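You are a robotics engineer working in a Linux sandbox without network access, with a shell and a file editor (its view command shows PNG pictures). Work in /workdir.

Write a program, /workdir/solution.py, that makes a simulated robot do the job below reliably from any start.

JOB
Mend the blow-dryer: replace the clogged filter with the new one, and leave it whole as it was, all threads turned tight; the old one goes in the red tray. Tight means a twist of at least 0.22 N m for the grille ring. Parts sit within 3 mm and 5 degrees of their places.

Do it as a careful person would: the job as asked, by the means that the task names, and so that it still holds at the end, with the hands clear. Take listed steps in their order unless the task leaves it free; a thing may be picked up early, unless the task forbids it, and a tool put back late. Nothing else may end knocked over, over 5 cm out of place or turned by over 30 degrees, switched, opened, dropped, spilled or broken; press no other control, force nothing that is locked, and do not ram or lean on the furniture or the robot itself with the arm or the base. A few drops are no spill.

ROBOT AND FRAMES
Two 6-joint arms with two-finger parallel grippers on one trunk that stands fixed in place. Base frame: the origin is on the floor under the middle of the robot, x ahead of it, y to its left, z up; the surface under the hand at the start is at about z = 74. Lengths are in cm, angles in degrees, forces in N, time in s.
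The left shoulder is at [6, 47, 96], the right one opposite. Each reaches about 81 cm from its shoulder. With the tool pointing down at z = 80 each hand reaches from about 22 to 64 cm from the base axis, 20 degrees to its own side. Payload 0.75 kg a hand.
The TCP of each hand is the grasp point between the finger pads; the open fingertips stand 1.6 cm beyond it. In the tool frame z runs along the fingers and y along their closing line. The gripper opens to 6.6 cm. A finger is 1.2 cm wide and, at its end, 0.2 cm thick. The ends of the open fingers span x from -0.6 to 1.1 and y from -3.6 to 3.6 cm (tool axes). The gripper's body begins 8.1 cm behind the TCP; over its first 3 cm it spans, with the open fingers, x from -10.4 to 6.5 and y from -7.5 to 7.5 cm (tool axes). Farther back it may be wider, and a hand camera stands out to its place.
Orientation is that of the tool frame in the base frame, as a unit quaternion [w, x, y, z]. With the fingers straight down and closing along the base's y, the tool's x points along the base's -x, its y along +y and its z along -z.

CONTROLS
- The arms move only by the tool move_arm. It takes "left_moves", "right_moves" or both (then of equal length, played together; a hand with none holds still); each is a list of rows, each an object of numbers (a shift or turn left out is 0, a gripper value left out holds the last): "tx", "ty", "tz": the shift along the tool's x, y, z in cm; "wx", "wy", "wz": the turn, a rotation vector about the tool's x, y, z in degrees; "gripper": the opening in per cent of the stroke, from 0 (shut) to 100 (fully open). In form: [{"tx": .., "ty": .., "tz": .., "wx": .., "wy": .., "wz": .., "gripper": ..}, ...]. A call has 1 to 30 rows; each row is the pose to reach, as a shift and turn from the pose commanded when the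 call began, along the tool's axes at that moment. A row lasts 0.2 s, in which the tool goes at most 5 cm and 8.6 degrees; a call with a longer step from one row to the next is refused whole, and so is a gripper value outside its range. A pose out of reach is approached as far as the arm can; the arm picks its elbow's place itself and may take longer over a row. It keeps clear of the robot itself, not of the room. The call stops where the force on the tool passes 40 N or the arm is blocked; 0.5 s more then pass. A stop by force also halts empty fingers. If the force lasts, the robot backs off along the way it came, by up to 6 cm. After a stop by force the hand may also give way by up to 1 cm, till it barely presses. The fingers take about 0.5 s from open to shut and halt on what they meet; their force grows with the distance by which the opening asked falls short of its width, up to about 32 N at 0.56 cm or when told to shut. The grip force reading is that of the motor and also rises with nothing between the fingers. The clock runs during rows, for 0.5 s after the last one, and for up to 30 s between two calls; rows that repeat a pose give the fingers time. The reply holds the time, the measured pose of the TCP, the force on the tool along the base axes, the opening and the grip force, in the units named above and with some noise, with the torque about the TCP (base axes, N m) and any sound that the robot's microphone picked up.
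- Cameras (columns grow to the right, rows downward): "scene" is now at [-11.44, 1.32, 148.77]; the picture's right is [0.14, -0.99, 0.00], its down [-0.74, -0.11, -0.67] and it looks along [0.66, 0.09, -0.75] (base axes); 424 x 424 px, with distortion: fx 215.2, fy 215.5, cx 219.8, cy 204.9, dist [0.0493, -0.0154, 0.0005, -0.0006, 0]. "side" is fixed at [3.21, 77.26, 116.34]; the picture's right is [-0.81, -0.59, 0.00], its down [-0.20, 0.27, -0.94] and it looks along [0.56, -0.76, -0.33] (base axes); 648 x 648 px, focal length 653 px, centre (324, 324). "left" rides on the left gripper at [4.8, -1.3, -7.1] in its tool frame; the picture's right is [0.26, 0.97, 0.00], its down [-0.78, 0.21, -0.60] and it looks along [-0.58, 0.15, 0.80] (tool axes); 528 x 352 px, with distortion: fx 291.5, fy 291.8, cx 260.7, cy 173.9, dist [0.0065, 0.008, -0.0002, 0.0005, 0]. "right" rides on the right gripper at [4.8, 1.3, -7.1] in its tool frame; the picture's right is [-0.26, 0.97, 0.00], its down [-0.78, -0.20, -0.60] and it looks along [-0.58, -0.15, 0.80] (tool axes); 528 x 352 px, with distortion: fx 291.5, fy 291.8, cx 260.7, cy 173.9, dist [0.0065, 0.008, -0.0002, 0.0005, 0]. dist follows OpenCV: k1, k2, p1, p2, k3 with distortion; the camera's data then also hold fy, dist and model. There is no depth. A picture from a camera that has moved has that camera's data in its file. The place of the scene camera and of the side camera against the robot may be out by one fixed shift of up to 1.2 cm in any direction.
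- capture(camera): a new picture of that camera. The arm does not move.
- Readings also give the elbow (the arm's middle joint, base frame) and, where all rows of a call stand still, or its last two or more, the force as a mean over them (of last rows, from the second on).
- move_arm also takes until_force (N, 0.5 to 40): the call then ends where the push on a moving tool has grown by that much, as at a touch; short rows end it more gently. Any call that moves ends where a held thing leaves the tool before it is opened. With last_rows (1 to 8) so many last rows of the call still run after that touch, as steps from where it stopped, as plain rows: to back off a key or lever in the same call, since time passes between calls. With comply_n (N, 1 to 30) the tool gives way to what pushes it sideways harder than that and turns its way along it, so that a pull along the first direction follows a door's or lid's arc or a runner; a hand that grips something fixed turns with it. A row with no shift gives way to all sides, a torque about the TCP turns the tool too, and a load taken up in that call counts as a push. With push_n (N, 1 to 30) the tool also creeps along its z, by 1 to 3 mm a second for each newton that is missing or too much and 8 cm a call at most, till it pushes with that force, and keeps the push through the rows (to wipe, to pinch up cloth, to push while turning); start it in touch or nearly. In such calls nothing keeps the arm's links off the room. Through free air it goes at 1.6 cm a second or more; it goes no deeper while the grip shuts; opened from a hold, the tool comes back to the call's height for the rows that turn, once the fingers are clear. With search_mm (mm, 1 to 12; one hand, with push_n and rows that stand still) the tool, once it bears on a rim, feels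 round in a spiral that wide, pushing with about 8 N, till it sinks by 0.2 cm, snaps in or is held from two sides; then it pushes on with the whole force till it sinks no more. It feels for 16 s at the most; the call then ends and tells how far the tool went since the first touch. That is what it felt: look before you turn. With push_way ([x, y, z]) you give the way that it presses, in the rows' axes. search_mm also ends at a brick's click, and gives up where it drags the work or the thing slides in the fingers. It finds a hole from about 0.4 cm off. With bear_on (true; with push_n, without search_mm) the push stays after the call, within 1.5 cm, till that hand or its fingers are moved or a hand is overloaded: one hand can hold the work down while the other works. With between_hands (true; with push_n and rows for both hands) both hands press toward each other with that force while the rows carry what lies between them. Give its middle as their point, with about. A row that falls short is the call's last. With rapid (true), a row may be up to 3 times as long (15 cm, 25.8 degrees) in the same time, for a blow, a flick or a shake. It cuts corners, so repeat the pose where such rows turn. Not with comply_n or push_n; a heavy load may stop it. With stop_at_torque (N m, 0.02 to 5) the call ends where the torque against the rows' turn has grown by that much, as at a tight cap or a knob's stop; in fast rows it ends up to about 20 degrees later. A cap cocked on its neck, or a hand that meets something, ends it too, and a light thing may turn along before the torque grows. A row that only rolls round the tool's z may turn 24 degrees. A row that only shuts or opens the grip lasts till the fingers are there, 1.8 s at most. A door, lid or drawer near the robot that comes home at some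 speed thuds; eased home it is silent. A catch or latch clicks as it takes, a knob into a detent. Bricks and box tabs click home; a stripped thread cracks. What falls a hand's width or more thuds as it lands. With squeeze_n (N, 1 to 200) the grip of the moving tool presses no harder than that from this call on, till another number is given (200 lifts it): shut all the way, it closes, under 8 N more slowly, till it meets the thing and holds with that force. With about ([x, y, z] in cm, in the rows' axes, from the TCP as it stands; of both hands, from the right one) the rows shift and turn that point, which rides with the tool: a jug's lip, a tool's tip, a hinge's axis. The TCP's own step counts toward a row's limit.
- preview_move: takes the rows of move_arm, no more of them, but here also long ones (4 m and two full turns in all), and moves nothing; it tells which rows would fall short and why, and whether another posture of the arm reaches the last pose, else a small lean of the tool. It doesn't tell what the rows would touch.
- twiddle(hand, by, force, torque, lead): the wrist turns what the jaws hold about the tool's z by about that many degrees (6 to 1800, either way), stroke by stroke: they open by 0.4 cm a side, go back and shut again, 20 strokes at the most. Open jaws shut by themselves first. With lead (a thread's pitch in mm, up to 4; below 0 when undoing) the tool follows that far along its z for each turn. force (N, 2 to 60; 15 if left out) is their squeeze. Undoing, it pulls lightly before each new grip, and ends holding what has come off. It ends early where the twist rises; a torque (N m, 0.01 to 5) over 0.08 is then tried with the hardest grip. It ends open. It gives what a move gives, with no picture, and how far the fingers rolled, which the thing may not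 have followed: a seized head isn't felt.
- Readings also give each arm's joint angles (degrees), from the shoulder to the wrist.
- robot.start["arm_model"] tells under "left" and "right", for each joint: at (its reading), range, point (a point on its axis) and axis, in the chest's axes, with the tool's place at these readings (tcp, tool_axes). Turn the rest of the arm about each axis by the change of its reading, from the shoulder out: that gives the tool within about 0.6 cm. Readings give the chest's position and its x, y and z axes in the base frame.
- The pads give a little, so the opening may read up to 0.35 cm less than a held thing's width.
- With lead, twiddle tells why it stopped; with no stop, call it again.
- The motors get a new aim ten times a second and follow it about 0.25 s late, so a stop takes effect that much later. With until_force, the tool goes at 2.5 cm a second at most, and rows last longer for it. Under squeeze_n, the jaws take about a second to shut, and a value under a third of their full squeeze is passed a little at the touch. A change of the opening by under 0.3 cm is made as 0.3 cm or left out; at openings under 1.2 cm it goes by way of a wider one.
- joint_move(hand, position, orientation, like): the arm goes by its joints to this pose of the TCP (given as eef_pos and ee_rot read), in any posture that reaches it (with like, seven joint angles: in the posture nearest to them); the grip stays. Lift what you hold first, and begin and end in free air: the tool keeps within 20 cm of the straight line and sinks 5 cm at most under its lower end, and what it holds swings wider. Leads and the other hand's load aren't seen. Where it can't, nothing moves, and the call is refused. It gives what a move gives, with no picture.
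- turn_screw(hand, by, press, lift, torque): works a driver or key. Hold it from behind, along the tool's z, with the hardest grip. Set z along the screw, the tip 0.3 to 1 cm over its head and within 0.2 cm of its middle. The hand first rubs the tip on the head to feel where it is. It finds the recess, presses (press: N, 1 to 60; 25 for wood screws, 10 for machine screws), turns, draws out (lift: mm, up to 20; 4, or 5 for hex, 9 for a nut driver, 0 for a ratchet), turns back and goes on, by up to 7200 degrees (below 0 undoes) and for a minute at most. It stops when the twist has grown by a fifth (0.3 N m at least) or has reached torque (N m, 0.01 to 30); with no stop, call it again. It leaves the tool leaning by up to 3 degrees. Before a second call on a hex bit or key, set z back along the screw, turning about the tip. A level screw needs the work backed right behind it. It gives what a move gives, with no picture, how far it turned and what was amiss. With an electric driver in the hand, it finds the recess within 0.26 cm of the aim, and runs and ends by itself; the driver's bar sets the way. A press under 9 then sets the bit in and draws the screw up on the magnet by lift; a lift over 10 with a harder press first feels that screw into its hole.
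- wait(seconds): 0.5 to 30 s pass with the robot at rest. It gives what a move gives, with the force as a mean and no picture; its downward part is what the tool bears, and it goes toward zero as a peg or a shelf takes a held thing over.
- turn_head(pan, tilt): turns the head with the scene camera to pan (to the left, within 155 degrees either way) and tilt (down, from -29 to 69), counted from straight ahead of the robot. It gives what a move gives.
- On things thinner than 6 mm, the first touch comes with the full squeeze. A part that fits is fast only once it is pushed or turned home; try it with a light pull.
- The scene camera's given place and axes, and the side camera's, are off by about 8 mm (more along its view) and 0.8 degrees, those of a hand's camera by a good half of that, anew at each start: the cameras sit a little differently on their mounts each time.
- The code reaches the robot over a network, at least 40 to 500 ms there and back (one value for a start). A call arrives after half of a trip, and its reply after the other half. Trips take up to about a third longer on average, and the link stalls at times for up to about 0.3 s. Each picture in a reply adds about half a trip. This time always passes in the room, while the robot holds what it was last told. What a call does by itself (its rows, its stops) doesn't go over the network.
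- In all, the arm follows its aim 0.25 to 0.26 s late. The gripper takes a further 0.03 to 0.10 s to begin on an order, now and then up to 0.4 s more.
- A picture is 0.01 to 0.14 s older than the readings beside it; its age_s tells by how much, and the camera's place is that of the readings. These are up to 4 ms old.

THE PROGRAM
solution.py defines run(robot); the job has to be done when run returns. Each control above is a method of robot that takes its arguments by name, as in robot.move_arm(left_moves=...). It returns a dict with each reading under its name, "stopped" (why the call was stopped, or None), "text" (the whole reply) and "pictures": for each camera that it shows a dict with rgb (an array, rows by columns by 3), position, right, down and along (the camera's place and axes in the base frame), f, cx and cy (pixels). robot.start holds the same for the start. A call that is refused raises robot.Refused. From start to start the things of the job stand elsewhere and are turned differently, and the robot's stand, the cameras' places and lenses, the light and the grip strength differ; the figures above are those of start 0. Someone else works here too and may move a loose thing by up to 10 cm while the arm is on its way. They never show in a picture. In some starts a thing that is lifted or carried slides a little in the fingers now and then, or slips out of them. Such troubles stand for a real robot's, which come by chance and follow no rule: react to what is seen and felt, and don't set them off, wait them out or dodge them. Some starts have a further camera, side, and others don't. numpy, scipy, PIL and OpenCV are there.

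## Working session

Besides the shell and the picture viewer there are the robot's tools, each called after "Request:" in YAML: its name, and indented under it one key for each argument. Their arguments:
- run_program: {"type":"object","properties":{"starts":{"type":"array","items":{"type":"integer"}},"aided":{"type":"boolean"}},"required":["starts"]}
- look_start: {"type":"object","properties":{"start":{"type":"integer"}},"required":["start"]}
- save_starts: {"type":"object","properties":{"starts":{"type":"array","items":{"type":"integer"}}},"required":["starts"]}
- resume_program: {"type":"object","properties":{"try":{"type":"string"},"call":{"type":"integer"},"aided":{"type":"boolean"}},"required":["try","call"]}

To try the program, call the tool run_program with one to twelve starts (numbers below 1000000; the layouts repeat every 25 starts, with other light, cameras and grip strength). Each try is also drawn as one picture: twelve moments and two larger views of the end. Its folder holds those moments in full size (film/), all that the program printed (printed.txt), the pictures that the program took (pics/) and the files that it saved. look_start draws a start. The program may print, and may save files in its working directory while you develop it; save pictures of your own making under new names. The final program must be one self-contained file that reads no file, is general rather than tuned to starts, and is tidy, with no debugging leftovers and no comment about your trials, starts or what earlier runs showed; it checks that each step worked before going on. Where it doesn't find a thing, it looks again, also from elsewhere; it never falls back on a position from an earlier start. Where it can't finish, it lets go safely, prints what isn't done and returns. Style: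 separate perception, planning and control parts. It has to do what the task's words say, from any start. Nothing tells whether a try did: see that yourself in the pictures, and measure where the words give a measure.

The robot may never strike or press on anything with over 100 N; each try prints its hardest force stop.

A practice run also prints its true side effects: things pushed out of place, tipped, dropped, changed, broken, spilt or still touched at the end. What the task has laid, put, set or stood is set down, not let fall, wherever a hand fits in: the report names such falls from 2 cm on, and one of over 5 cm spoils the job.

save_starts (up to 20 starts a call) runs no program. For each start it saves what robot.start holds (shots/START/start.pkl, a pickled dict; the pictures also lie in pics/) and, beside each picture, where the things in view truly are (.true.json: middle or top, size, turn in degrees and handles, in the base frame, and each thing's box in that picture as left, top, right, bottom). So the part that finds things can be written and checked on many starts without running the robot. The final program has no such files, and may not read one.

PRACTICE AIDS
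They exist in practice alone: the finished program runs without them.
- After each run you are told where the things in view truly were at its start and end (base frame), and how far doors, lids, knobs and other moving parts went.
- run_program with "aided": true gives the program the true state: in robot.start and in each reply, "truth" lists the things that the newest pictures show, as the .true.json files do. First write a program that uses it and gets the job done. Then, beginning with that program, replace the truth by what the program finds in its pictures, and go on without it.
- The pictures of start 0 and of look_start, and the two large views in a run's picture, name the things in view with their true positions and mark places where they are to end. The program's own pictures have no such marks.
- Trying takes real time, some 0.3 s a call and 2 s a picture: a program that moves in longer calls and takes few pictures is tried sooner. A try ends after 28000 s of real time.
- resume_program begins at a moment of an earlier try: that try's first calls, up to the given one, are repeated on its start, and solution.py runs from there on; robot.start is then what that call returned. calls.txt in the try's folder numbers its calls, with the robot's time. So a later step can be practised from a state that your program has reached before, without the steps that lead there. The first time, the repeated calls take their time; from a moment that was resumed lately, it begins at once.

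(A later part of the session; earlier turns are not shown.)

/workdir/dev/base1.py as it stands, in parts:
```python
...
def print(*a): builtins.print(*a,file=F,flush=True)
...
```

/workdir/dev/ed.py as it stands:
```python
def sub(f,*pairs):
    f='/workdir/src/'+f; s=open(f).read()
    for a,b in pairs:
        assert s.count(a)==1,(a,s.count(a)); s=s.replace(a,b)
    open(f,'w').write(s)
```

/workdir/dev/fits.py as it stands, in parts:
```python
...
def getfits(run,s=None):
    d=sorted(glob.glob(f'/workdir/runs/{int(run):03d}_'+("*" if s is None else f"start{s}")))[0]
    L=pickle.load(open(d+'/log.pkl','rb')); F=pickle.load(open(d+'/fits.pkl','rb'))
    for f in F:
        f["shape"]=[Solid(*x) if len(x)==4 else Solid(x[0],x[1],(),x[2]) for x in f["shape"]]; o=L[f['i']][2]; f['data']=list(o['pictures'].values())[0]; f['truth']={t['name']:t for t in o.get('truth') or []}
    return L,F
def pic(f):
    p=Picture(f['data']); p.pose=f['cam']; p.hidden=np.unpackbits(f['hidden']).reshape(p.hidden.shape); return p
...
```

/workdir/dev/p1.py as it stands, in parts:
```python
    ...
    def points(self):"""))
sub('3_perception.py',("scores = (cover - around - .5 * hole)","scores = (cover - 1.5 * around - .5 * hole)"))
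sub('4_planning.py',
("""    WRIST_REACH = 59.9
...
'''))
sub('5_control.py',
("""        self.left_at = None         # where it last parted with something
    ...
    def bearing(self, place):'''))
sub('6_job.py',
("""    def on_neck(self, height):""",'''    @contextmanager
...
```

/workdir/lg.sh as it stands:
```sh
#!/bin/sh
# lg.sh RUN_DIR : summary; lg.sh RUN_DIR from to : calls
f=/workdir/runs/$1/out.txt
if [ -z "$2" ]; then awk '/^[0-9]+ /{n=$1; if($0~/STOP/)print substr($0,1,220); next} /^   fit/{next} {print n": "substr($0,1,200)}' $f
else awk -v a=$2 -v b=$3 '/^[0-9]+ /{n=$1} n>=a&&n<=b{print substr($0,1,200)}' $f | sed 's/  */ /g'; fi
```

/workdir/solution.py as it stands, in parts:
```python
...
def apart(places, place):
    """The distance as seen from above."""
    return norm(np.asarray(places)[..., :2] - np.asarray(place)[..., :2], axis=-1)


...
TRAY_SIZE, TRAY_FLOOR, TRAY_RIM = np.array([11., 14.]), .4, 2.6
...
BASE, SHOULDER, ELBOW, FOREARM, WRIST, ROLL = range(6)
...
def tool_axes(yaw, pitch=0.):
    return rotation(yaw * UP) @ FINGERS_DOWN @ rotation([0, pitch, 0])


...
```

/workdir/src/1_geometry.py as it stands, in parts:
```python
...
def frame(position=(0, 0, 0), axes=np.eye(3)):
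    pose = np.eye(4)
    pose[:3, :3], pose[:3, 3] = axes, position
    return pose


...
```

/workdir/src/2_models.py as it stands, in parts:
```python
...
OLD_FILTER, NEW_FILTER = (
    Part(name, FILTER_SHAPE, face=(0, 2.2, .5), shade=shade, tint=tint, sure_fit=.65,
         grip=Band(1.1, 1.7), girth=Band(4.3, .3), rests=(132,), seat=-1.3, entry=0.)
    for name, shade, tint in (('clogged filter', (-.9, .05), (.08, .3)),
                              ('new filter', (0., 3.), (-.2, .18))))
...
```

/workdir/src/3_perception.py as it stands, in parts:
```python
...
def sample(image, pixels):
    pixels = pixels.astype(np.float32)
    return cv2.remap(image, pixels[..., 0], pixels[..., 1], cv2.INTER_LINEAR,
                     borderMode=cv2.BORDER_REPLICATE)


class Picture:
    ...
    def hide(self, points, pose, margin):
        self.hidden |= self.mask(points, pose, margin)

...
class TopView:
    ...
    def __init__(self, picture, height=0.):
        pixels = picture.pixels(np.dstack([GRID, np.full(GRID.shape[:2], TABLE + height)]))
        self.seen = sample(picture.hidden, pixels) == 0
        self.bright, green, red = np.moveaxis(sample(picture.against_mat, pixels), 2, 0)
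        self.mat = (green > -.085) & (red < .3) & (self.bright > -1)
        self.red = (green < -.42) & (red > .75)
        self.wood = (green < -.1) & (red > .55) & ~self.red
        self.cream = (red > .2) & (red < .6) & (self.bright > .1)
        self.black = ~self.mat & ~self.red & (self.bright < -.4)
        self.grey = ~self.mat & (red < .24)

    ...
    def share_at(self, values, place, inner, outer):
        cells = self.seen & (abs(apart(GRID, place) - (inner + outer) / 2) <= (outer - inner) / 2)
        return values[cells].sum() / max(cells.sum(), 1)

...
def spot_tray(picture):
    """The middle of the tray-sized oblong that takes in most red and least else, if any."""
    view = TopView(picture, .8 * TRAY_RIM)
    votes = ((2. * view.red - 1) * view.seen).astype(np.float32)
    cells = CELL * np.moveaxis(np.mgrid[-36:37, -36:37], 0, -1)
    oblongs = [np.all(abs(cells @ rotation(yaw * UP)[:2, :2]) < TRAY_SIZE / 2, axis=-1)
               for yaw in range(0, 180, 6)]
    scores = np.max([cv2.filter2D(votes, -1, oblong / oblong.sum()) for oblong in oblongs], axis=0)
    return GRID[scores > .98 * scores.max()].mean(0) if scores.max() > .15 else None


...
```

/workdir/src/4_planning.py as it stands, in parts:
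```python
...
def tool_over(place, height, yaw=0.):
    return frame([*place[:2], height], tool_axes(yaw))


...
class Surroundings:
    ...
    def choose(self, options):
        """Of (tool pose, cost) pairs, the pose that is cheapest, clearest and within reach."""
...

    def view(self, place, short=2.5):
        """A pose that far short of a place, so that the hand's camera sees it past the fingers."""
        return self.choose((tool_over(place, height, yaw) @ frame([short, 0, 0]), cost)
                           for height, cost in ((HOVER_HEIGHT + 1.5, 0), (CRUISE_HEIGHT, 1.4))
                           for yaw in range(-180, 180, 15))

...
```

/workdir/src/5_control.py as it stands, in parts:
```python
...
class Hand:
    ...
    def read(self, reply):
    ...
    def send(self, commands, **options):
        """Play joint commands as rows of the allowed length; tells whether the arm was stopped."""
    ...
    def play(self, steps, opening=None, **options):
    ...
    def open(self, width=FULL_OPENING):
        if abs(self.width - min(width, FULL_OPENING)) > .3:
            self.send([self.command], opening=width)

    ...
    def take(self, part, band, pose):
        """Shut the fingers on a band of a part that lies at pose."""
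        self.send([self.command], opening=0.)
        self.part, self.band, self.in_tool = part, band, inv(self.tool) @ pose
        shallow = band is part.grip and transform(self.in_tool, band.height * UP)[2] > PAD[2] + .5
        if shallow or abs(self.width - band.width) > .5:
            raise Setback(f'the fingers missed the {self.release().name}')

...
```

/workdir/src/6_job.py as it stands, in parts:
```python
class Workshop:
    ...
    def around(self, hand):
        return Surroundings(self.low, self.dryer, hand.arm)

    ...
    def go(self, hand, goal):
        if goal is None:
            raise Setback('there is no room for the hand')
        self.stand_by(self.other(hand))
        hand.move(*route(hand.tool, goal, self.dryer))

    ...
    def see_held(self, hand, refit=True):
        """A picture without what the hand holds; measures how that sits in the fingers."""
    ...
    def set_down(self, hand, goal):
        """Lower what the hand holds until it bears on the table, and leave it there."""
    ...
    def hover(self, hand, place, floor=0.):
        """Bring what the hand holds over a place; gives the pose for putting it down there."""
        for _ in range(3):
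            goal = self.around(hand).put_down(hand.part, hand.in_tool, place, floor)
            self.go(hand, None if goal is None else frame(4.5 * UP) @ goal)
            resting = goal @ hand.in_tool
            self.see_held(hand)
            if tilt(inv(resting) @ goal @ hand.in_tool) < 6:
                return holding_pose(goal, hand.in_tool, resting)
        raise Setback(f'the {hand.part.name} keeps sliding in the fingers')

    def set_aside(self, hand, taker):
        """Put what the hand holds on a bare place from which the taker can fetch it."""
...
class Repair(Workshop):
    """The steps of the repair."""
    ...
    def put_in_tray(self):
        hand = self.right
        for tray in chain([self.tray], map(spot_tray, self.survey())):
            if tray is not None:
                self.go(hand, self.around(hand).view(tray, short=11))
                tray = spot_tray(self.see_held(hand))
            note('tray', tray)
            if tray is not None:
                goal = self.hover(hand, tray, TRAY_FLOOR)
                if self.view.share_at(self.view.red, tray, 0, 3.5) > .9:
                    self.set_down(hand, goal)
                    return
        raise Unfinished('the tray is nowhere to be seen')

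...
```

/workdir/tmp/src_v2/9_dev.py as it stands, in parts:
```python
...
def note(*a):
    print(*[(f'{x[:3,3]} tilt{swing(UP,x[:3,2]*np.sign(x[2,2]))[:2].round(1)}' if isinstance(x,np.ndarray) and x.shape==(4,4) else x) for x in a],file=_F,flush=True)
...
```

View /workdir/tmp/a.png

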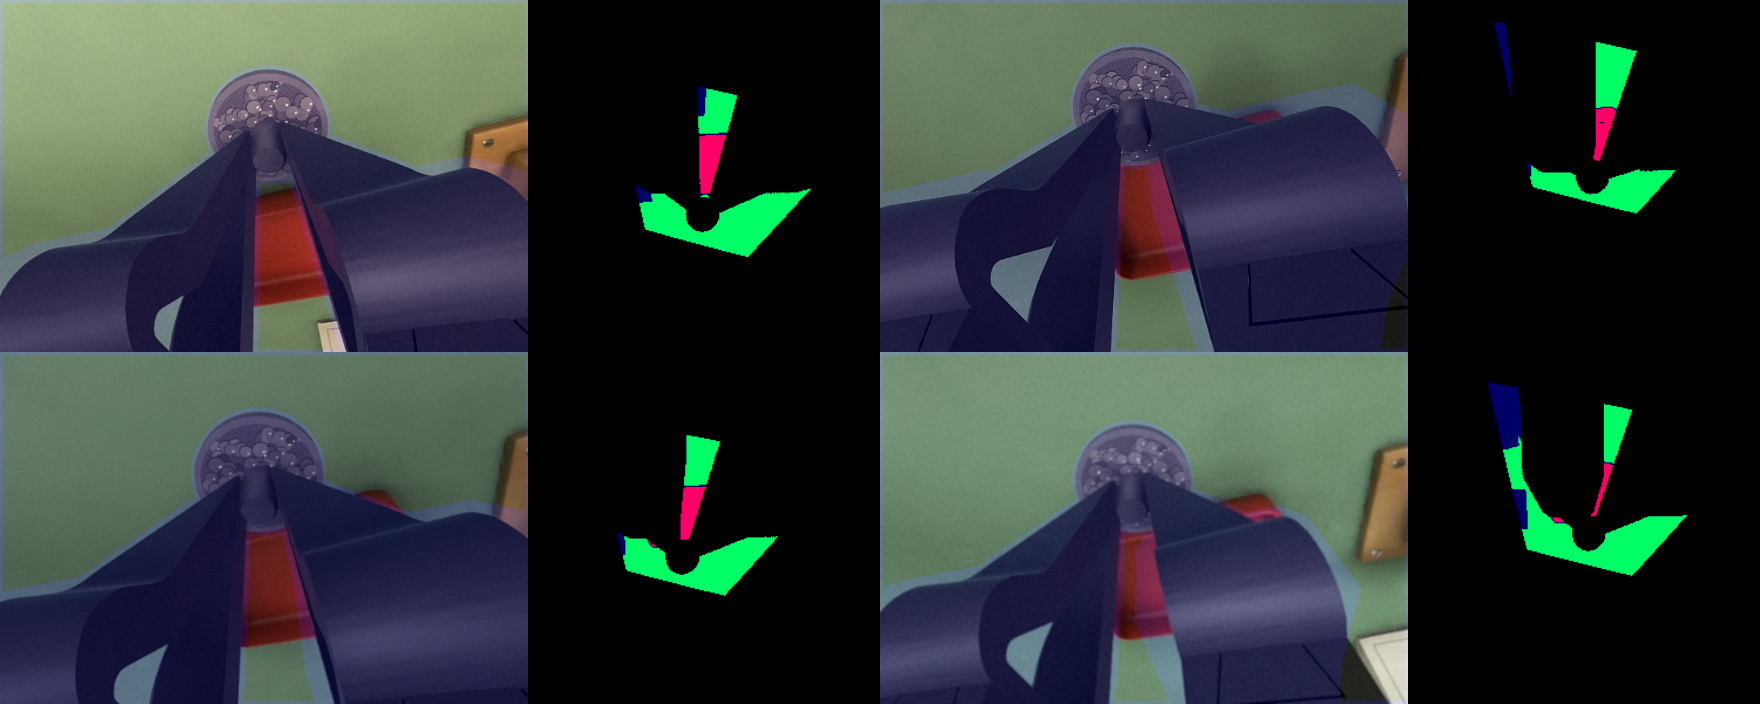

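```bash
cd /workdir/dev && python - <<'EOF'
from ed import sub
sub('6_job.py',("view(tray, short=11)","view(tray)"))
sub('4_planning.py',('''    def view(self, place, short=2.5):
        """A pose that far short of a place, so that the hand's camera sees it past the fingers."""
        return self.choose((tool_over(place, height, yaw) @ frame([short, 0, 0]), cost)''','''    def view(self, place):
        """A pose a little short of a place, from which the hand's camera sees it well."""
        return self.choose((tool_over(place, height, yaw) @ frame([3, 0, 0]), cost)'''))
sub('3_perception.py',("if scores.max() > .15 else None","if scores.max() > .1 else None"))
EOF
cat > t12.py <<'EOF'
from fits import *
for run,s in ((13,1),(14,0),(14,9),(15,10),(15,12),(15,16),(15,20),(16,15),(16,6),(16,13)):
    L,F=getfits(run,s)
    for f in [f for f in F if 'put_in_tray' in f['tag']][:4]:
        p=pic(f); p.hide(OLD_FILTER.points,f['pose'],3); t=f['truth'].get('red tray',{}).get('centre'); e=spot_tray(p)
        print(s,'hover' in f['tag'],None if e is None else e-t[:2], 'held-tray',f['pose'][:2,3]-t[:2])
EOF
python t12.py; cd ..; ./lg.sh 016_start19 218 240 | cut -c1-150;  ./lg.sh 016_start19 150 170 | cut -c1-170
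```

```text
1 False [ 0.65 -0.25] held-tray [ 1.87 -1.43]
1 True [ 1.06 -0.36] held-tray [2.11 0.05]
0 False [-0.35 -0.38] held-tray [-5.16 -1.5 ]
0 True [-0.23 -0.38] held-tray [-0.44 -0.23]
9 False [-0.35  0.88] held-tray [-4.72 -1.22]
9 True [0.88 0.31] held-tray [-0.1   0.86]
10 False [-0.35  1.  ] held-tray [-6.55  1.02]
10 False [-0.35  1.  ] held-tray [-5.81  1.18]
10 True [-0.14  0.59] held-tray [-0.53  1.56]
10 True [-0.71  0.56] held-tray [-0.45  1.53]
12 False [0.02 1.  ] held-tray [-7.2   1.14]
12 True [0.11 0.38] held-tray [-0.32  1.06]
16 False [ 0.02 -0.62] held-tray [-7.44  2.26]
16 True [0.29 0.04] held-tray [-0.25 -0.44]
20 False [-0.23  0.12] held-tray [-7.83  1.05]
20 True [ 0.02 -0.05] held-tray [-0.57 -0.04]
15 False [-0.97 -1.31] held-tray [-13.51   1.34]
15 True [ 0.05 -0.38] held-tray [-1.13 -1.53]
6 False [ 0.5  -3.41] held-tray [-10.13  -0.68]
6 False [ 0.83 -3.59] held-tray [-10.04  -0.7 ]
6 True [-0.41  0.  ] held-tray [ 0.39 -3.64]
13 False [-0.85 -1.5 ] held-tray [-11.33   0.78]
13 True [-0.1   0.15] held-tray [-1.07 -1.82]
218 325 tighten_stroke>end_stroke 4 [53.11 14.75 90.06] q6 -148.9 w 5.89 Fz -0.3 Tz 0.05 ne[53.2, 14.9, 88.7]y-4t1 bl[53.3, 14.9, 89.4]y-88t1 gr[53.2,
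219 327 let_go_at_neck>release 3 [53.11 14.73 90.08] q6 -148.9 w 6.59 Fz -1.1 Tz -0.02 ne[53.2, 14.9, 88.7]y-4t1 bl[53.3, 14.9, 89.4]y-88t1 gr[53.2, 1
220 328 let_go_at_neck>back_off 4 [53.14 14.7 93.03] q6 -149.3 w 6.59 Fz -2.1 Tz 0.02 ne[53.2, 14.9, 88.7]y-4t1 bl[53.3, 14.9, 89.4]y-88t1 gr[53.2, 14
221 335 tighten_stroke>grip_ring 30 [53.15 14.76 92.99] q6 87.6 w 6.59 Fz -2.2 Tz -0.04 ne[53.2, 14.9, 88.7]y-4t1 bl[53.3, 14.9, 89.4]y-88t1 gr[53.2, 
222 338 tighten_stroke>grip_ring 11 [53.2 15.15 92.89] q6 165.7 w 6.59 Fz -1.6 Tz 0.0 ne[53.2, 14.9, 88.7]y-4t1 bl[53.3, 14.9, 89.4]y-88t1 gr[53.2, 14
 fit 94 pic 223 track_dryer 5 0.65 [53.35 14.69 88.92] tilt[0.9 1. ] d [ 0.07 -0.15 0. ]
224 339 grip_ring>settle 2 [53.22 14.95 91.6 ] q6 166.1 w 6.59 Fz -0.3 Tz -0.05 ne[53.2, 14.9, 88.7]y-4t1 bl[53.3, 14.9, 89.4]y-88t1 gr[53.2, 14.9, 88
225 340 grip_ring>settle 2 [53.21 14.84 90.62] q6 166.5 w 6.59 Fz 1.3 Tz -0.01 ne[53.2, 14.9, 88.7]y-4t1 bl[53.3, 14.9, 89.4]y-88t1 gr[53.2, 14.9, 88.
226 341 settle>trim 1 [53.06 14.93 89.74] q6 166.5 w 6.59 Fz 2.3 Tz 0.04 ne[53.2, 14.9, 88.7]y-4t1 bl[53.3, 14.9, 89.4]y-88t1 gr[53.2, 14.9, 88.8]y122
227 342 settle>trim 1 [53.14 14.91 89.87] q6 166.5 w 6.59 Fz -2.7 Tz 0.01 ne[53.2, 14.9, 88.7]y-4t1 bl[53.3, 14.9, 89.4]y-88t1 gr[53.2, 14.9, 88.8]y12
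228 343 settle>trim 1 [53.2 14.88 90.42] q6 166.5 w 6.59 Fz 0.0 Tz -0.01 ne[53.2, 14.9, 88.7]y-4t1 bl[53.3, 14.9, 89.4]y-88t1 gr[53.2, 14.9, 88.8]y122
229 345 grip_ring>take 1 [53.18 14.9 90.92] q6 166.5 w 5.89 Fz -6.5 Tz -0.01 ne[53.1, 14.9, 89.2]y-4t1 bl[53.2, 14.9, 89.9]y-88t1 gr[53.1, 14.9, 89.2]
230 346 take>release 3 [53.17 14.91 90.89] q6 166.5 w 6.59 Fz -0.8 Tz 0.02 ne[53.1, 14.8, 88.7]y-4t1 bl[53.2, 14.8, 89.4]y-87t1 gr[53.1, 14.8, 88.7]y1
SETBACK the fingers missed the ring
231 348 attempt>back_off 5 [53.29 14.81 95.06] q6 166.5 w 6.59 Fz 1.4 Tz 0.02 bl[53.2, 14.8, 89.4]y-87t1 
232 349 tighten_stroke>grip_ring 2 [53.05 14.9 92.71] q6 166.1 w 6.59 Fz -2.1 Tz 0.0 ne[53.1, 14.8, 88.7]y-4t1 bl[53.2, 14.8, 89.4]y-87t1 gr[53.1, 14.
 fit 95 pic 233 track_dryer 5 0.62 [53.26 14.66 88.84] tilt[1.3 0.5] d [-0.08 -0.03 -0.08]
234 350 grip_ring>settle 1 [53.16 15.01 91.47] q6 166.1 w 6.59 Fz 0.4 Tz -0.02 ne[53.1, 14.8, 88.7]y-4t1 bl[53.2, 14.8, 89.4]y-87t1 gr[53.1, 14.8, 88.
235 351 settle>trim 1 [53.16 14.89 91.32] q6 166.2 w 6.59 Fz 2.3 Tz -0.03 ne[53.1, 14.8, 88.7]y-4t1 bl[53.2, 14.8, 89.4]y-87t1 gr[53.1, 14.8, 88.7]y12
236 352 grip_ring>settle 2 [53.1 14.75 90.25] q6 166.6 w 6.59 Fz 0.9 Tz 0.01 ne[53.1, 14.8, 88.7]y-4t1 bl[53.2, 14.8, 89.4]y-87t1 gr[53.1, 14.8, 88.7]
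237 354 grip_ring>take 1 [53.13 14.77 90.28] q6 166.7 w 5.89 Fz 0.3 Tz -0.02 ne[53.1, 14.7, 88.7]y-4t1 bl[53.1, 14.8, 89.4]y-87t1 gr[53.0, 14.8, 88.7]
238 355 feel_down>trim 1 [53.14 14.74 90.28] q6 166.7 w 5.89 Fz 4.0 Tz -0.01 ne[53.1, 14.7, 88.7]y-4t1 bl[53.1, 14.7, 89.4]y-87t1 gr[53.1, 14.8, 88.7]
239 355 feel_down>trim 1 [53.15 14.73 90.28] q6 166.7 w 5.89 Fz 9.6 Tz 0.04 ne[53.1, 14.7, 88.7]y-4t1 bl[53.1, 14.7, 89.4]y-87t1 gr[53.1, 14.8, 88.7]y
240 360 turn_ring>turn 30 [53.42 14.69 90.18] q6 76.3 w 5.89 Fz 2.9 Tz -0.34 ne[53.1, 14.6, 88.7]y-4t2 bl[53.1, 14.7, 89.4]y-87t2 gr[53.1, 14.7, 88.7]
150 223 insert>go 14 [53.28 14.64 93.24] q6 36.4 w 3.9 Fz -1.7 Tz -0.02 ne[53.1, 14.9, 88.7]y-3t1 bl[52.9, 14.8, 91.5]y-86t3 
 fit 56 pic 151 best_fit 3 0.68 [53.14 14.7 90.37] tilt[ 0.6 -2.7] d [ 0.03 -0.03 -0.01]
 fit 57 pic 151 best_fit 3 0.68 [53.15 14.69 90.38] tilt[ 0.1 -3. ] d [ 0.03 -0.03 -0.01]
 fit 58 pic 151 track_dryer 4 0.77 [53.38 14.69 88.89] tilt[0.8 0.9] d [ 0.1 -0.01 0.12]
rel high [-0.26 0.02 1.48] tilt[-0.1 -3.6]
152 225 insert>settle 1 [53.52 14.57 92.11] q6 36.3 w 3.9 Fz -1.9 Tz -0.05 ne[53.1, 14.9, 88.7]y-3t1 bl[53.1, 14.8, 90.4]y-86t1 
153 226 settle>trim 1 [53.62 14.57 92.49] q6 36.1 w 3.9 Fz -1.0 Tz 0.05 ne[53.1, 14.9, 88.7]y-3t1 bl[53.2, 14.7, 90.9]y-86t1 
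 fit 59 pic 154 best_fit 3 0.69 [53.43 14.57 89.62] tilt[-0.5 -1.8] d [ 0. -0.03 0. ]
 fit 60 pic 154 best_fit 3 0.69 [53.42 14.56 89.63] tilt[-1. -1.5] d [-0.01 -0.03 0.01]
 fit 61 pic 154 track_dryer 4 0.77 [53.35 14.71 88.81] tilt[0.7 1. ] d [-0.03 0.02 -0.08]
rel low [ 0.07 -0.13 0.82] tilt[-1.1 -2.8]
155 228 feel_down>trim 1 [53.76 14.66 91.67] q6 35.9 w 3.9 Fz -0.3 Tz 0.02 ne[53.1, 14.9, 88.7]y-3t1 bl[53.3, 14.9, 90.0]y-86t1 
156 229 feel_down>trim 1 [53.83 14.64 91.68] q6 35.8 w 3.9 Fz 3.8 Tz 0.04 ne[53.1, 14.9, 88.7]y-3t1 bl[53.4, 14.8, 90.0]y-86t1 
157 230 feel_down>trim 1 [53.84 14.64 91.64] q6 36.0 w 3.9 Fz 7.4 Tz 0.02 ne[53.1, 14.9, 88.7]y-3t1 bl[53.4, 14.8, 90.0]y-86t2 
 fit 62 pic 158 best_fit 3 0.68 [53.67 14.66 88.75] tilt[-0.4 -1.2] d [ 0.01 -0.02 0.01]
 fit 63 pic 158 best_fit 3 0.70 [53.66 14.65 88.75] tilt[-0.9 -0.8] d [-0. -0.03 0.02]
 fit 64 pic 158 track_dryer 4 0.74 [53.41 14.74 88.82] tilt[0.4 1.2] d [0.06 0.03 0.02]
rel down [ 0.26 -0.07 -0.07] tilt[-1.2 -2. ]
159 231 insert>settle 1 [53.57 14.73 91.68] q6 36.4 w 3.9 Fz -0.2 Tz -0.01 ne[53.1, 14.9, 88.7]y-3t1 bl[53.2, 14.9, 90.0]y-86t2 
160 232 settle>trim 1 [53.57 14.77 92.09] q6 36.4 w 3.9 Fz -2.3 Tz -0.05 ne[53.1, 14.9, 88.7]y-3t1 bl[53.1, 15.0, 90.5]y-86t2 
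161 233 settle>trim 1 [53.68 14.64 92.58] q6 36.4 w 3.9 Fz 0.7 Tz 0.03 ne[53.1, 14.9, 88.7]y-3t1 bl[53.3, 14.8, 90.9]y-86t2 
 fit 65 pic 162 best_fit 3 0.68 [53.52 14.67 89.69] tilt[-0. -2.9] d [ 0.03 -0.02 0. ]
 fit 66 pic 162 best_fit 3 0.68 [53.52 14.67 89.69] tilt[-0.2 -3. ] d [ 0.04 -0.02 0. ]
 fit 67 pic 162 track_dryer 4 0.76 [53.42 14.72 88.78] tilt[0.5 1.3] d [ 0.01 -0.02 -0.04]
rel low [ 0.08 -0.04 0.92] tilt[-0.4 -4.3]
163 234 feel_down>trim 1 [53.69 14.68 91.53] q6 36.4 w 3.9 Fz 1.5 Tz 0.0 ne[53.1, 14.9, 88.7]y-4t1 bl[53.2, 14.9, 89.9]y-86t3 
164 235 feel_down>trim 1 [53.65 14.61 91.34] q6 36.6 w 3.9 Fz 14.6 Tz -0.03 ne[53.2, 14.9, 88.7]y-4t1 bl[53.2, 14.8, 89.7]y-86t7 
 fit 68 pic 165 best_fit 3 0.80 [53.54 14.67 88.48] tilt[ 0.6 -4.2] d [ 0.1 -0.01 0.01]
 fit 69 pic 165 track_dryer 4 0.78 [53.41 14.64 88.78] tilt[1.2 0.7] d [-0.01 -0.08 0. ]
rel down [ 0.13 0.03 -0.3 ] tilt[-0.5 -4.8]
166 237 let_go_at_neck>release 3 [53.69 14.48 91.55] q6 36.5 w 5.3 Fz 0.5 Tz -0.01 ne[53.2, 14.8, 88.7]y-4t1 bl[53.2, 14.9, 89.4]y-86t1 
167 239 let_go_at_neck>back_off 4 [53.71 14.53 93.83] q6 36.8 w 5.3 Fz -1.1 Tz -0.02 ne[53.2, 14.8, 88.7]y-4t1 bl[53.2, 14.9, 89.4]y-86t1 
168 240 find>open 1 [53.71 14.45 94.07] q6 36.8 w 6.59 Fz -2.5 Tz -0.01 ne[53.2, 14.8, 88.7]y-4t1 bl[53.2, 14.9, 89.4]y-86t1 
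 fit 70 pic 169 best_fit 3 0.69 [53.43 14.74 88.15] tilt[1.1 2. ] d [ 0.03 0.09 -0.03]
 fit 71 pic 169 track_dryer 4 0.79 [53.31 14.63 88.73] tilt[ 1.8 -2.1] d [-0.1 -0.01 -0.05]
seated? [0.1 0.1 0.01] tilt[-0.8 4. ]
170 245 find>go 16 [28.19 30.49 84.47] q6 45.1 w 6.59 Fz -1.4 Tz 0.01 
 fit 72 pic 171 best_fit 1 0.86 [30.38 30.37 74.17] tilt[-0.9 1.3] d [-0.12 -0.13 0.17]
 fit 73 pic 171 best_fit 1 0.86 [30.37 30.37 74.17] tilt[-0.9 1.4] d [-0.13 -0.13 0.17]
seated? [-23.98 14.46 -13.81] tilt[-2.8 3.2]
```

```bash
cd /workdir/dev && python - <<'EOF'
from ed import sub
sub('6_job.py',
('''            if tray is not None:
                self.go(hand, self.around(hand).view(tray))
                tray = spot_tray(self.see_held(hand))
            note('tray', tray)
            if tray is not None:
                goal = self.hover(hand, tray, TRAY_FLOOR)
                if self.view.share_at(self.view.red, tray, 0, 3.5) > .9:
                    self.set_down(hand, goal)
                    return
''','''            for _ in range(3):
                if tray is None:
                    break
                goal = self.hover(hand, tray, TRAY_FLOOR)
                self.tray, tray = tray, spot_tray(self.view.picture)
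                note('tray', self.tray, tray)
                if tray is not None and apart(tray, self.tray) < 1.3:
                    self.set_down(hand, goal)
                    return
'''))
sub('3_perception.py',("""        self.seen = sample(picture.hidden, pixels) == 0
""","""        self.picture, self.seen = picture, sample(picture.hidden, pixels) == 0
"""))
sub('5_control.py',("""        self.send([self.command], opening=0.)
""","""        still = self.command.copy()
        still[SHOULDER] = (self.joints - self.lags.mean(0))[SHOULDER]
        self.send([still], opening=0.)
"""))
EOF
cd ..; cat >> src/9_dev.py <<'EOF'
DROPS={}
_pick=Repair.pick_up
def _pick_and_drop(self,hand,part,pose):
    _pick(self,hand,part,pose)
    if DROPS.get(part.name):
        d=DROPS[part.name].pop(0)
        if d is None: return
        off,h,pitch=d; note('DEV DROP',part.name,d)
        self.go(hand,frame(self.dryer[:3,3]+[*off,h],tool_axes(0,pitch)))
        hand.play([hand.command]*2,opening=hand.width+1)
Repair.pick_up=_pick_and_drop
EOF
cat > drops.sh <<'EOF'
#!/bin/sh
# drops.sh "python dict" : set dev drops in solution.py
python - "$1" <<'P'
import sys; f='/workdir/solution.py'; s=open(f).read(); open(f,'w').write(s.replace('DROPS={}','DROPS='+sys.argv[1]))
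P
EOF
chmod +x drops.sh; ./mk.sh; ./drops.sh "{'ring':[((-2.5,2),6.8,0)],'grille':[((-2.3,2),6.8,0)],'clogged filter':[((-2.8,-1.5),6.8,0)],'new filter':[((-1.5,2.8),6.8,0)]}"; grep -n "^DROPS" solution.py
```

```text
1572 solution.py
1562:DROPS={'ring':[((-2.5,2),6.8,0)],'grille':[((-2.3,2),6.8,0)],'clogged filter':[((-2.8,-1.5),6.8,0)],'new filter':[((-1.5,2.8),6.8,0)]}
```

Request:
run_program:
  starts: [2,4,21]
  aided: true

```text
start 2: the program ran to its end; ended at 1781 s after 966 calls; force stops 0; side effects: none; picture: runs/017_start2/film.png
truly, at the start (base frame, cm): new filter middle [31.8, 30.4, 75.2], turned 17.0 degrees; black grille middle [48.1, 10.0, 89.1], turned -90.0 degrees; grille ring middle [48.1, 10.0, 88.4], turned -90.0 degrees; scrap top [50.1, -18.0, 74.4], turned -90.0 degrees; cream dryer housing middle [48.1, 4.4, 81.7], turned -90.0 degrees; wood-handled spoon middle [35.1, 6.0, 74.4], turned -82.0 degrees; leaflet middle [70.9, 14.1, 87.3], turned -91.0 degrees; red tray middle [50.1, -18.0, 75.3], turned -90.0 degrees
truly, at the end (base frame, cm): new filter middle [31.8, 30.4, 75.2], turned 17.0 degrees; black grille middle [48.5, 10.0, 89.4], turned -91.0 degrees; grille ring middle [18.5, 34.2, 74.7], turned -68.0 degrees; clogged filter middle [48.5, 10.0, 88.7], turned -91.0 degrees; scrap top [50.1, -18.0, 74.4], turned -90.0 degrees; red tray middle [50.1, -18.0, 75.3], turned -90.0 degrees; cream dryer housing middle [48.1, 4.4, 82.0], turned -91.0 degrees; wood-handled spoon middle [35.1, 6.0, 74.4], turned -82.0 degrees
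Setback: the ring slipped out of the fingers.
Setback: the ring is nowhere to be seen.
Setback: the ring is nowhere to be seen.
Setback: the ring is nowhere to be seen.
Setback: the ring is nowhere to be seen.
Setback: the ring is nowhere to be seen.
Setback: the ring is nowhere to be seen.
Setback: the ring is nowhere to be seen.
Setback: the ring is nowhere to be seen.
Setback: the ring is nowhere to be seen.
Setback: the ring is nowhere to be seen.
Setback: the ring is nowhere to be seen.
Stopped: the ring did not get to its place. Not done: unscrew the ring, take off the grille, take out the clogged filter, put in the new filter, fit the grille and tighten the ring, put the clogged filter in the tray.

start 4: the program ran to its end; ended at 745 s after 378 calls; force stops 0; side effects: none; picture: runs/017_start4/film.png
truly, at the start (base frame, cm): new filter middle [43.3, 32.2, 75.2], turned 160.0 degrees; black grille middle [48.1, 15.0, 89.1], turned -90.0 degrees; grille ring middle [48.1, 15.0, 88.4], turned -90.0 degrees; scrap top [50.1, -13.0, 74.4], turned -90.0 degrees; cream dryer housing middle [48.1, 9.4, 81.7], turned -90.0 degrees; red tray middle [50.1, -13.0, 75.3], turned -90.0 degrees; wood-handled spoon middle [35.1, 11.0, 74.4], turned -82.0 degrees
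truly, at the end (base frame, cm): new filter middle [43.3, 32.2, 75.2], turned 160.0 degrees; black grille middle [21.0, 39.9, 76.0], turned -96.0 degrees; grille ring middle [18.3, 36.6, 74.7], turned 114.0 degrees; clogged filter middle [48.4, 15.1, 88.7], turned -90.0 degrees; scrap top [50.1, -13.0, 74.4], turned -90.0 degrees; cream dryer housing middle [48.2, 9.5, 82.0], turned -90.0 degrees; wood-handled spoon middle [35.1, 11.0, 74.4], turned -82.0 degrees
Setback: the ring slipped out of the fingers.
Setback: the fingers missed the grille.
Setback: the grille slipped out of the fingers.
Setback: the grille is nowhere to be seen.
Setback: the grille is nowhere to be seen.
Stopped: row 1 steps farther than a row can; nothing moved. Not done: take off the grille, take out the clogged filter, put in the new filter, fit the grille and tighten the ring, put the clogged filter in the tray.

start 21: the program ran to its end; ended at 864 s after 451 calls; force stops 0; side effects: hd worn was dropped, not set down; picture: runs/017_start21/film.png
truly, at the start (base frame, cm): new filter middle [43.6, 38.4, 75.2], turned -111.0 degrees; black grille middle [48.1, 20.0, 89.1], turned -90.0 degrees; grille ring middle [48.1, 20.0, 88.4], turned -90.0 degrees; scrap top [50.1, -8.0, 74.4], turned -90.0 degrees; cream dryer housing middle [48.1, 14.4, 81.7], turned -90.0 degrees; wood-handled spoon middle [35.1, 16.0, 74.4], turned -82.0 degrees; red tray middle [50.1, -8.0, 75.3], turned -90.0 degrees
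truly, at the end (base frame, cm): new filter middle [48.2, 20.1, 88.7], turned -122.0 degrees; black grille middle [48.4, 20.1, 89.4], turned -98.0 degrees; grille ring middle [31.7, 31.7, 77.0], turned -85.0 degrees; scrap top [50.1, -8.0, 74.4], turned -90.0 degrees; cream dryer housing middle [48.2, 14.5, 82.0], turned -90.0 degrees; wood-handled spoon middle [35.1, 16.2, 74.4], turned -88.0 degrees; red tray middle [50.1, -8.0, 75.3], turned -90.0 degrees
Setback: the ring slipped out of the fingers.
Setback: the grille slipped out of the fingers.
Setback: the clogged filter slipped out of the fingers.
Setback: the new filter slipped out of the fingers.
Setback: the ring was not where it had been seen.
Setback: the ring was not where it had been seen.
Setback: the ring was not where it had been seen.
Setback: the ring was not where it had been seen.
Setback: the ring was not where it had been seen.
Setback: the ring was not where it had been seen.
Setback: the ring was not where it had been seen.
Setback: the ring was not where it had been seen.
Setback: the ring was not where it had been seen.
Setback: the ring was not where it had been seen.
Stopped: the ring did not get to its place. Not done: fit the grille and tighten the ring, put the clogged filter in the tray.
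```

```bash
cd /workdir; for s in 2 4 21; do echo == $s; ./lg.sh 017_start$s | cut -c1-110 | grep -v "calibrate\|rough\|rel high\|rel low\|off home\|anchor"; done; ls runs/017_start2 runs/017_start2/film
```

```text
== 2
: STEP find the dryer
8: STEP unscrew the ring
49: lift test True [ 0.07 -0.06  1.09] tilt[-1.3 -1.9]
51: DEV DROP ring ((-2.5, 2), 6.8, 0)
55: SETBACK the ring slipped out of the fingers
138: SETBACK the ring is nowhere to be seen
221: SETBACK the ring is nowhere to be seen
310: SETBACK the ring is nowhere to be seen
391: SETBACK the ring is nowhere to be seen
474: SETBACK the ring is nowhere to be seen
555: SETBACK the ring is nowhere to be seen
638: SETBACK the ring is nowhere to be seen
721: SETBACK the ring is nowhere to be seen
802: SETBACK the ring is nowhere to be seen
883: SETBACK the ring is nowhere to be seen
964: SETBACK the ring is nowhere to be seen
== 4
: STEP find the dryer
12: STEP unscrew the ring
50: lift test True [-0.02 -0.01  0.97] tilt[ 0.9 -0.2]
52: DEV DROP ring ((-2.5, 2), 6.8, 0)
56: SETBACK the ring slipped out of the fingers
81: STEP take off the grille
93: SETBACK the fingers missed the grille
104: DEV DROP grille ((-2.3, 2), 6.8, 0)
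109: SETBACK the grille slipped out of the fingers
197: SETBACK the grille is nowhere to be seen
292: SETBACK the grille is nowhere to be seen
== 21
: STEP find the dryer
8: STEP unscrew the ring
44: lift test True [0.04 0.01 1.21] tilt[-0.2 -0.8]
46: DEV DROP ring ((-2.5, 2), 6.8, 0)
50: SETBACK the ring slipped out of the fingers
59: STEP take off the grille
70: DEV DROP grille ((-2.3, 2), 6.8, 0)
75: SETBACK the grille slipped out of the fingers
80: STEP take out the clogged filter
91: DEV DROP clogged filter ((-2.8, -1.5), 6.8, 0)
96: SETBACK the clogged filter slipped out of the fingers
110: STEP put in the new filter
112: seated? [ -4.35  18.59 -12.77] tilt[ 1.8 -1.8]
121: DEV DROP new filter ((-1.5, 2.8), 6.8, 0)
126: SETBACK the new filter slipped out of the fingers
132: seated? [-15.4   30.73 -12.5 ] tilt[ 1.8 -1.5]
150: rel down [-0.1   0.06 -1.11] tilt[0.3 1.6]
154: seated? [-0.  0.  0.] tilt[ 0. -0.]
154: STEP fit the grille and tighten the ring
156: seated? [-16.82  20.93 -14.06] tilt[1.1 1.2]
173: rel down [-0.06  0.09 -0.1 ] tilt[ 1.3 -0.5]
179: rel down [ 0.06  0.01 -0.13] tilt[ 0.2 -1.4]
186: rel down [ 0.05  0.02 -0.6 ] tilt[-0.6  2.2]
190: seated? [ 0.08  0.02 -0.03] tilt[0.3 0.6]
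192: seated? [-23.45  13.97 -13.3 ] tilt[ 2.5 -0.6]
222: seated? [ 14.95  22.81 -13.78] tilt[ 0.2 -1.1]
224: SETBACK the ring was not where it had been seen
237: seated? [-17.75  34.9  -10.77] tilt[-74.3 -26.6]
239: SETBACK the ring was not where it had been seen
252: seated? [-16.9   32.97 -11.9 ] tilt[77.3 10.8]
254: SETBACK the ring was not where it had been seen
267: seated? [-17.85  35.26 -11.1 ] tilt[-86.8 -17.3]
269: SETBACK the ring was not where it had been seen
272: seated? [ 17.41  18.92 -13.75] tilt[ 0.6 -1.7]
274: SETBACK the ring was not where it had been seen
286: seated? [-17.95  35.33 -10.92] tilt[-87.1 -17.8]
288: SETBACK the ring was not where it had been seen
335: seated? [-17.14  33.78 -11.67] tilt[-88.1 -17.6]
337: SETBACK the ring was not where it had been seen
354: seated? [ 17.44  21.32 -13.74] tilt[ 0.3 -1.6]
356: SETBACK the ring was not where it had been seen
404: seated? [-15.    32.71 -11.77] tilt[-50.7 -72.3]
406: SETBACK the ring was not where it had been seen
408: seated? [-17.03  31.85 -13.04] tilt[ 0.1 -0.5]
410: SETBACK the ring was not where it had been seen
413: seated? [-16.86  31.52 -12.87] tilt[ 0.1 -1.3]
runs/017_start2:
calls.txt
film
film.png
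fits.pkl
log.pkl
out.txt
pics
printed.txt
solution.py

runs/017_start2/film:
00_0s.png
01_51s.png
02_120s.png
03_200s.png
04_315s.png
05_487s.png
06_719s.png
07_855s.png
08_1026s.png
09_1245s.png
10_1485s.png
11_1781s.png
```

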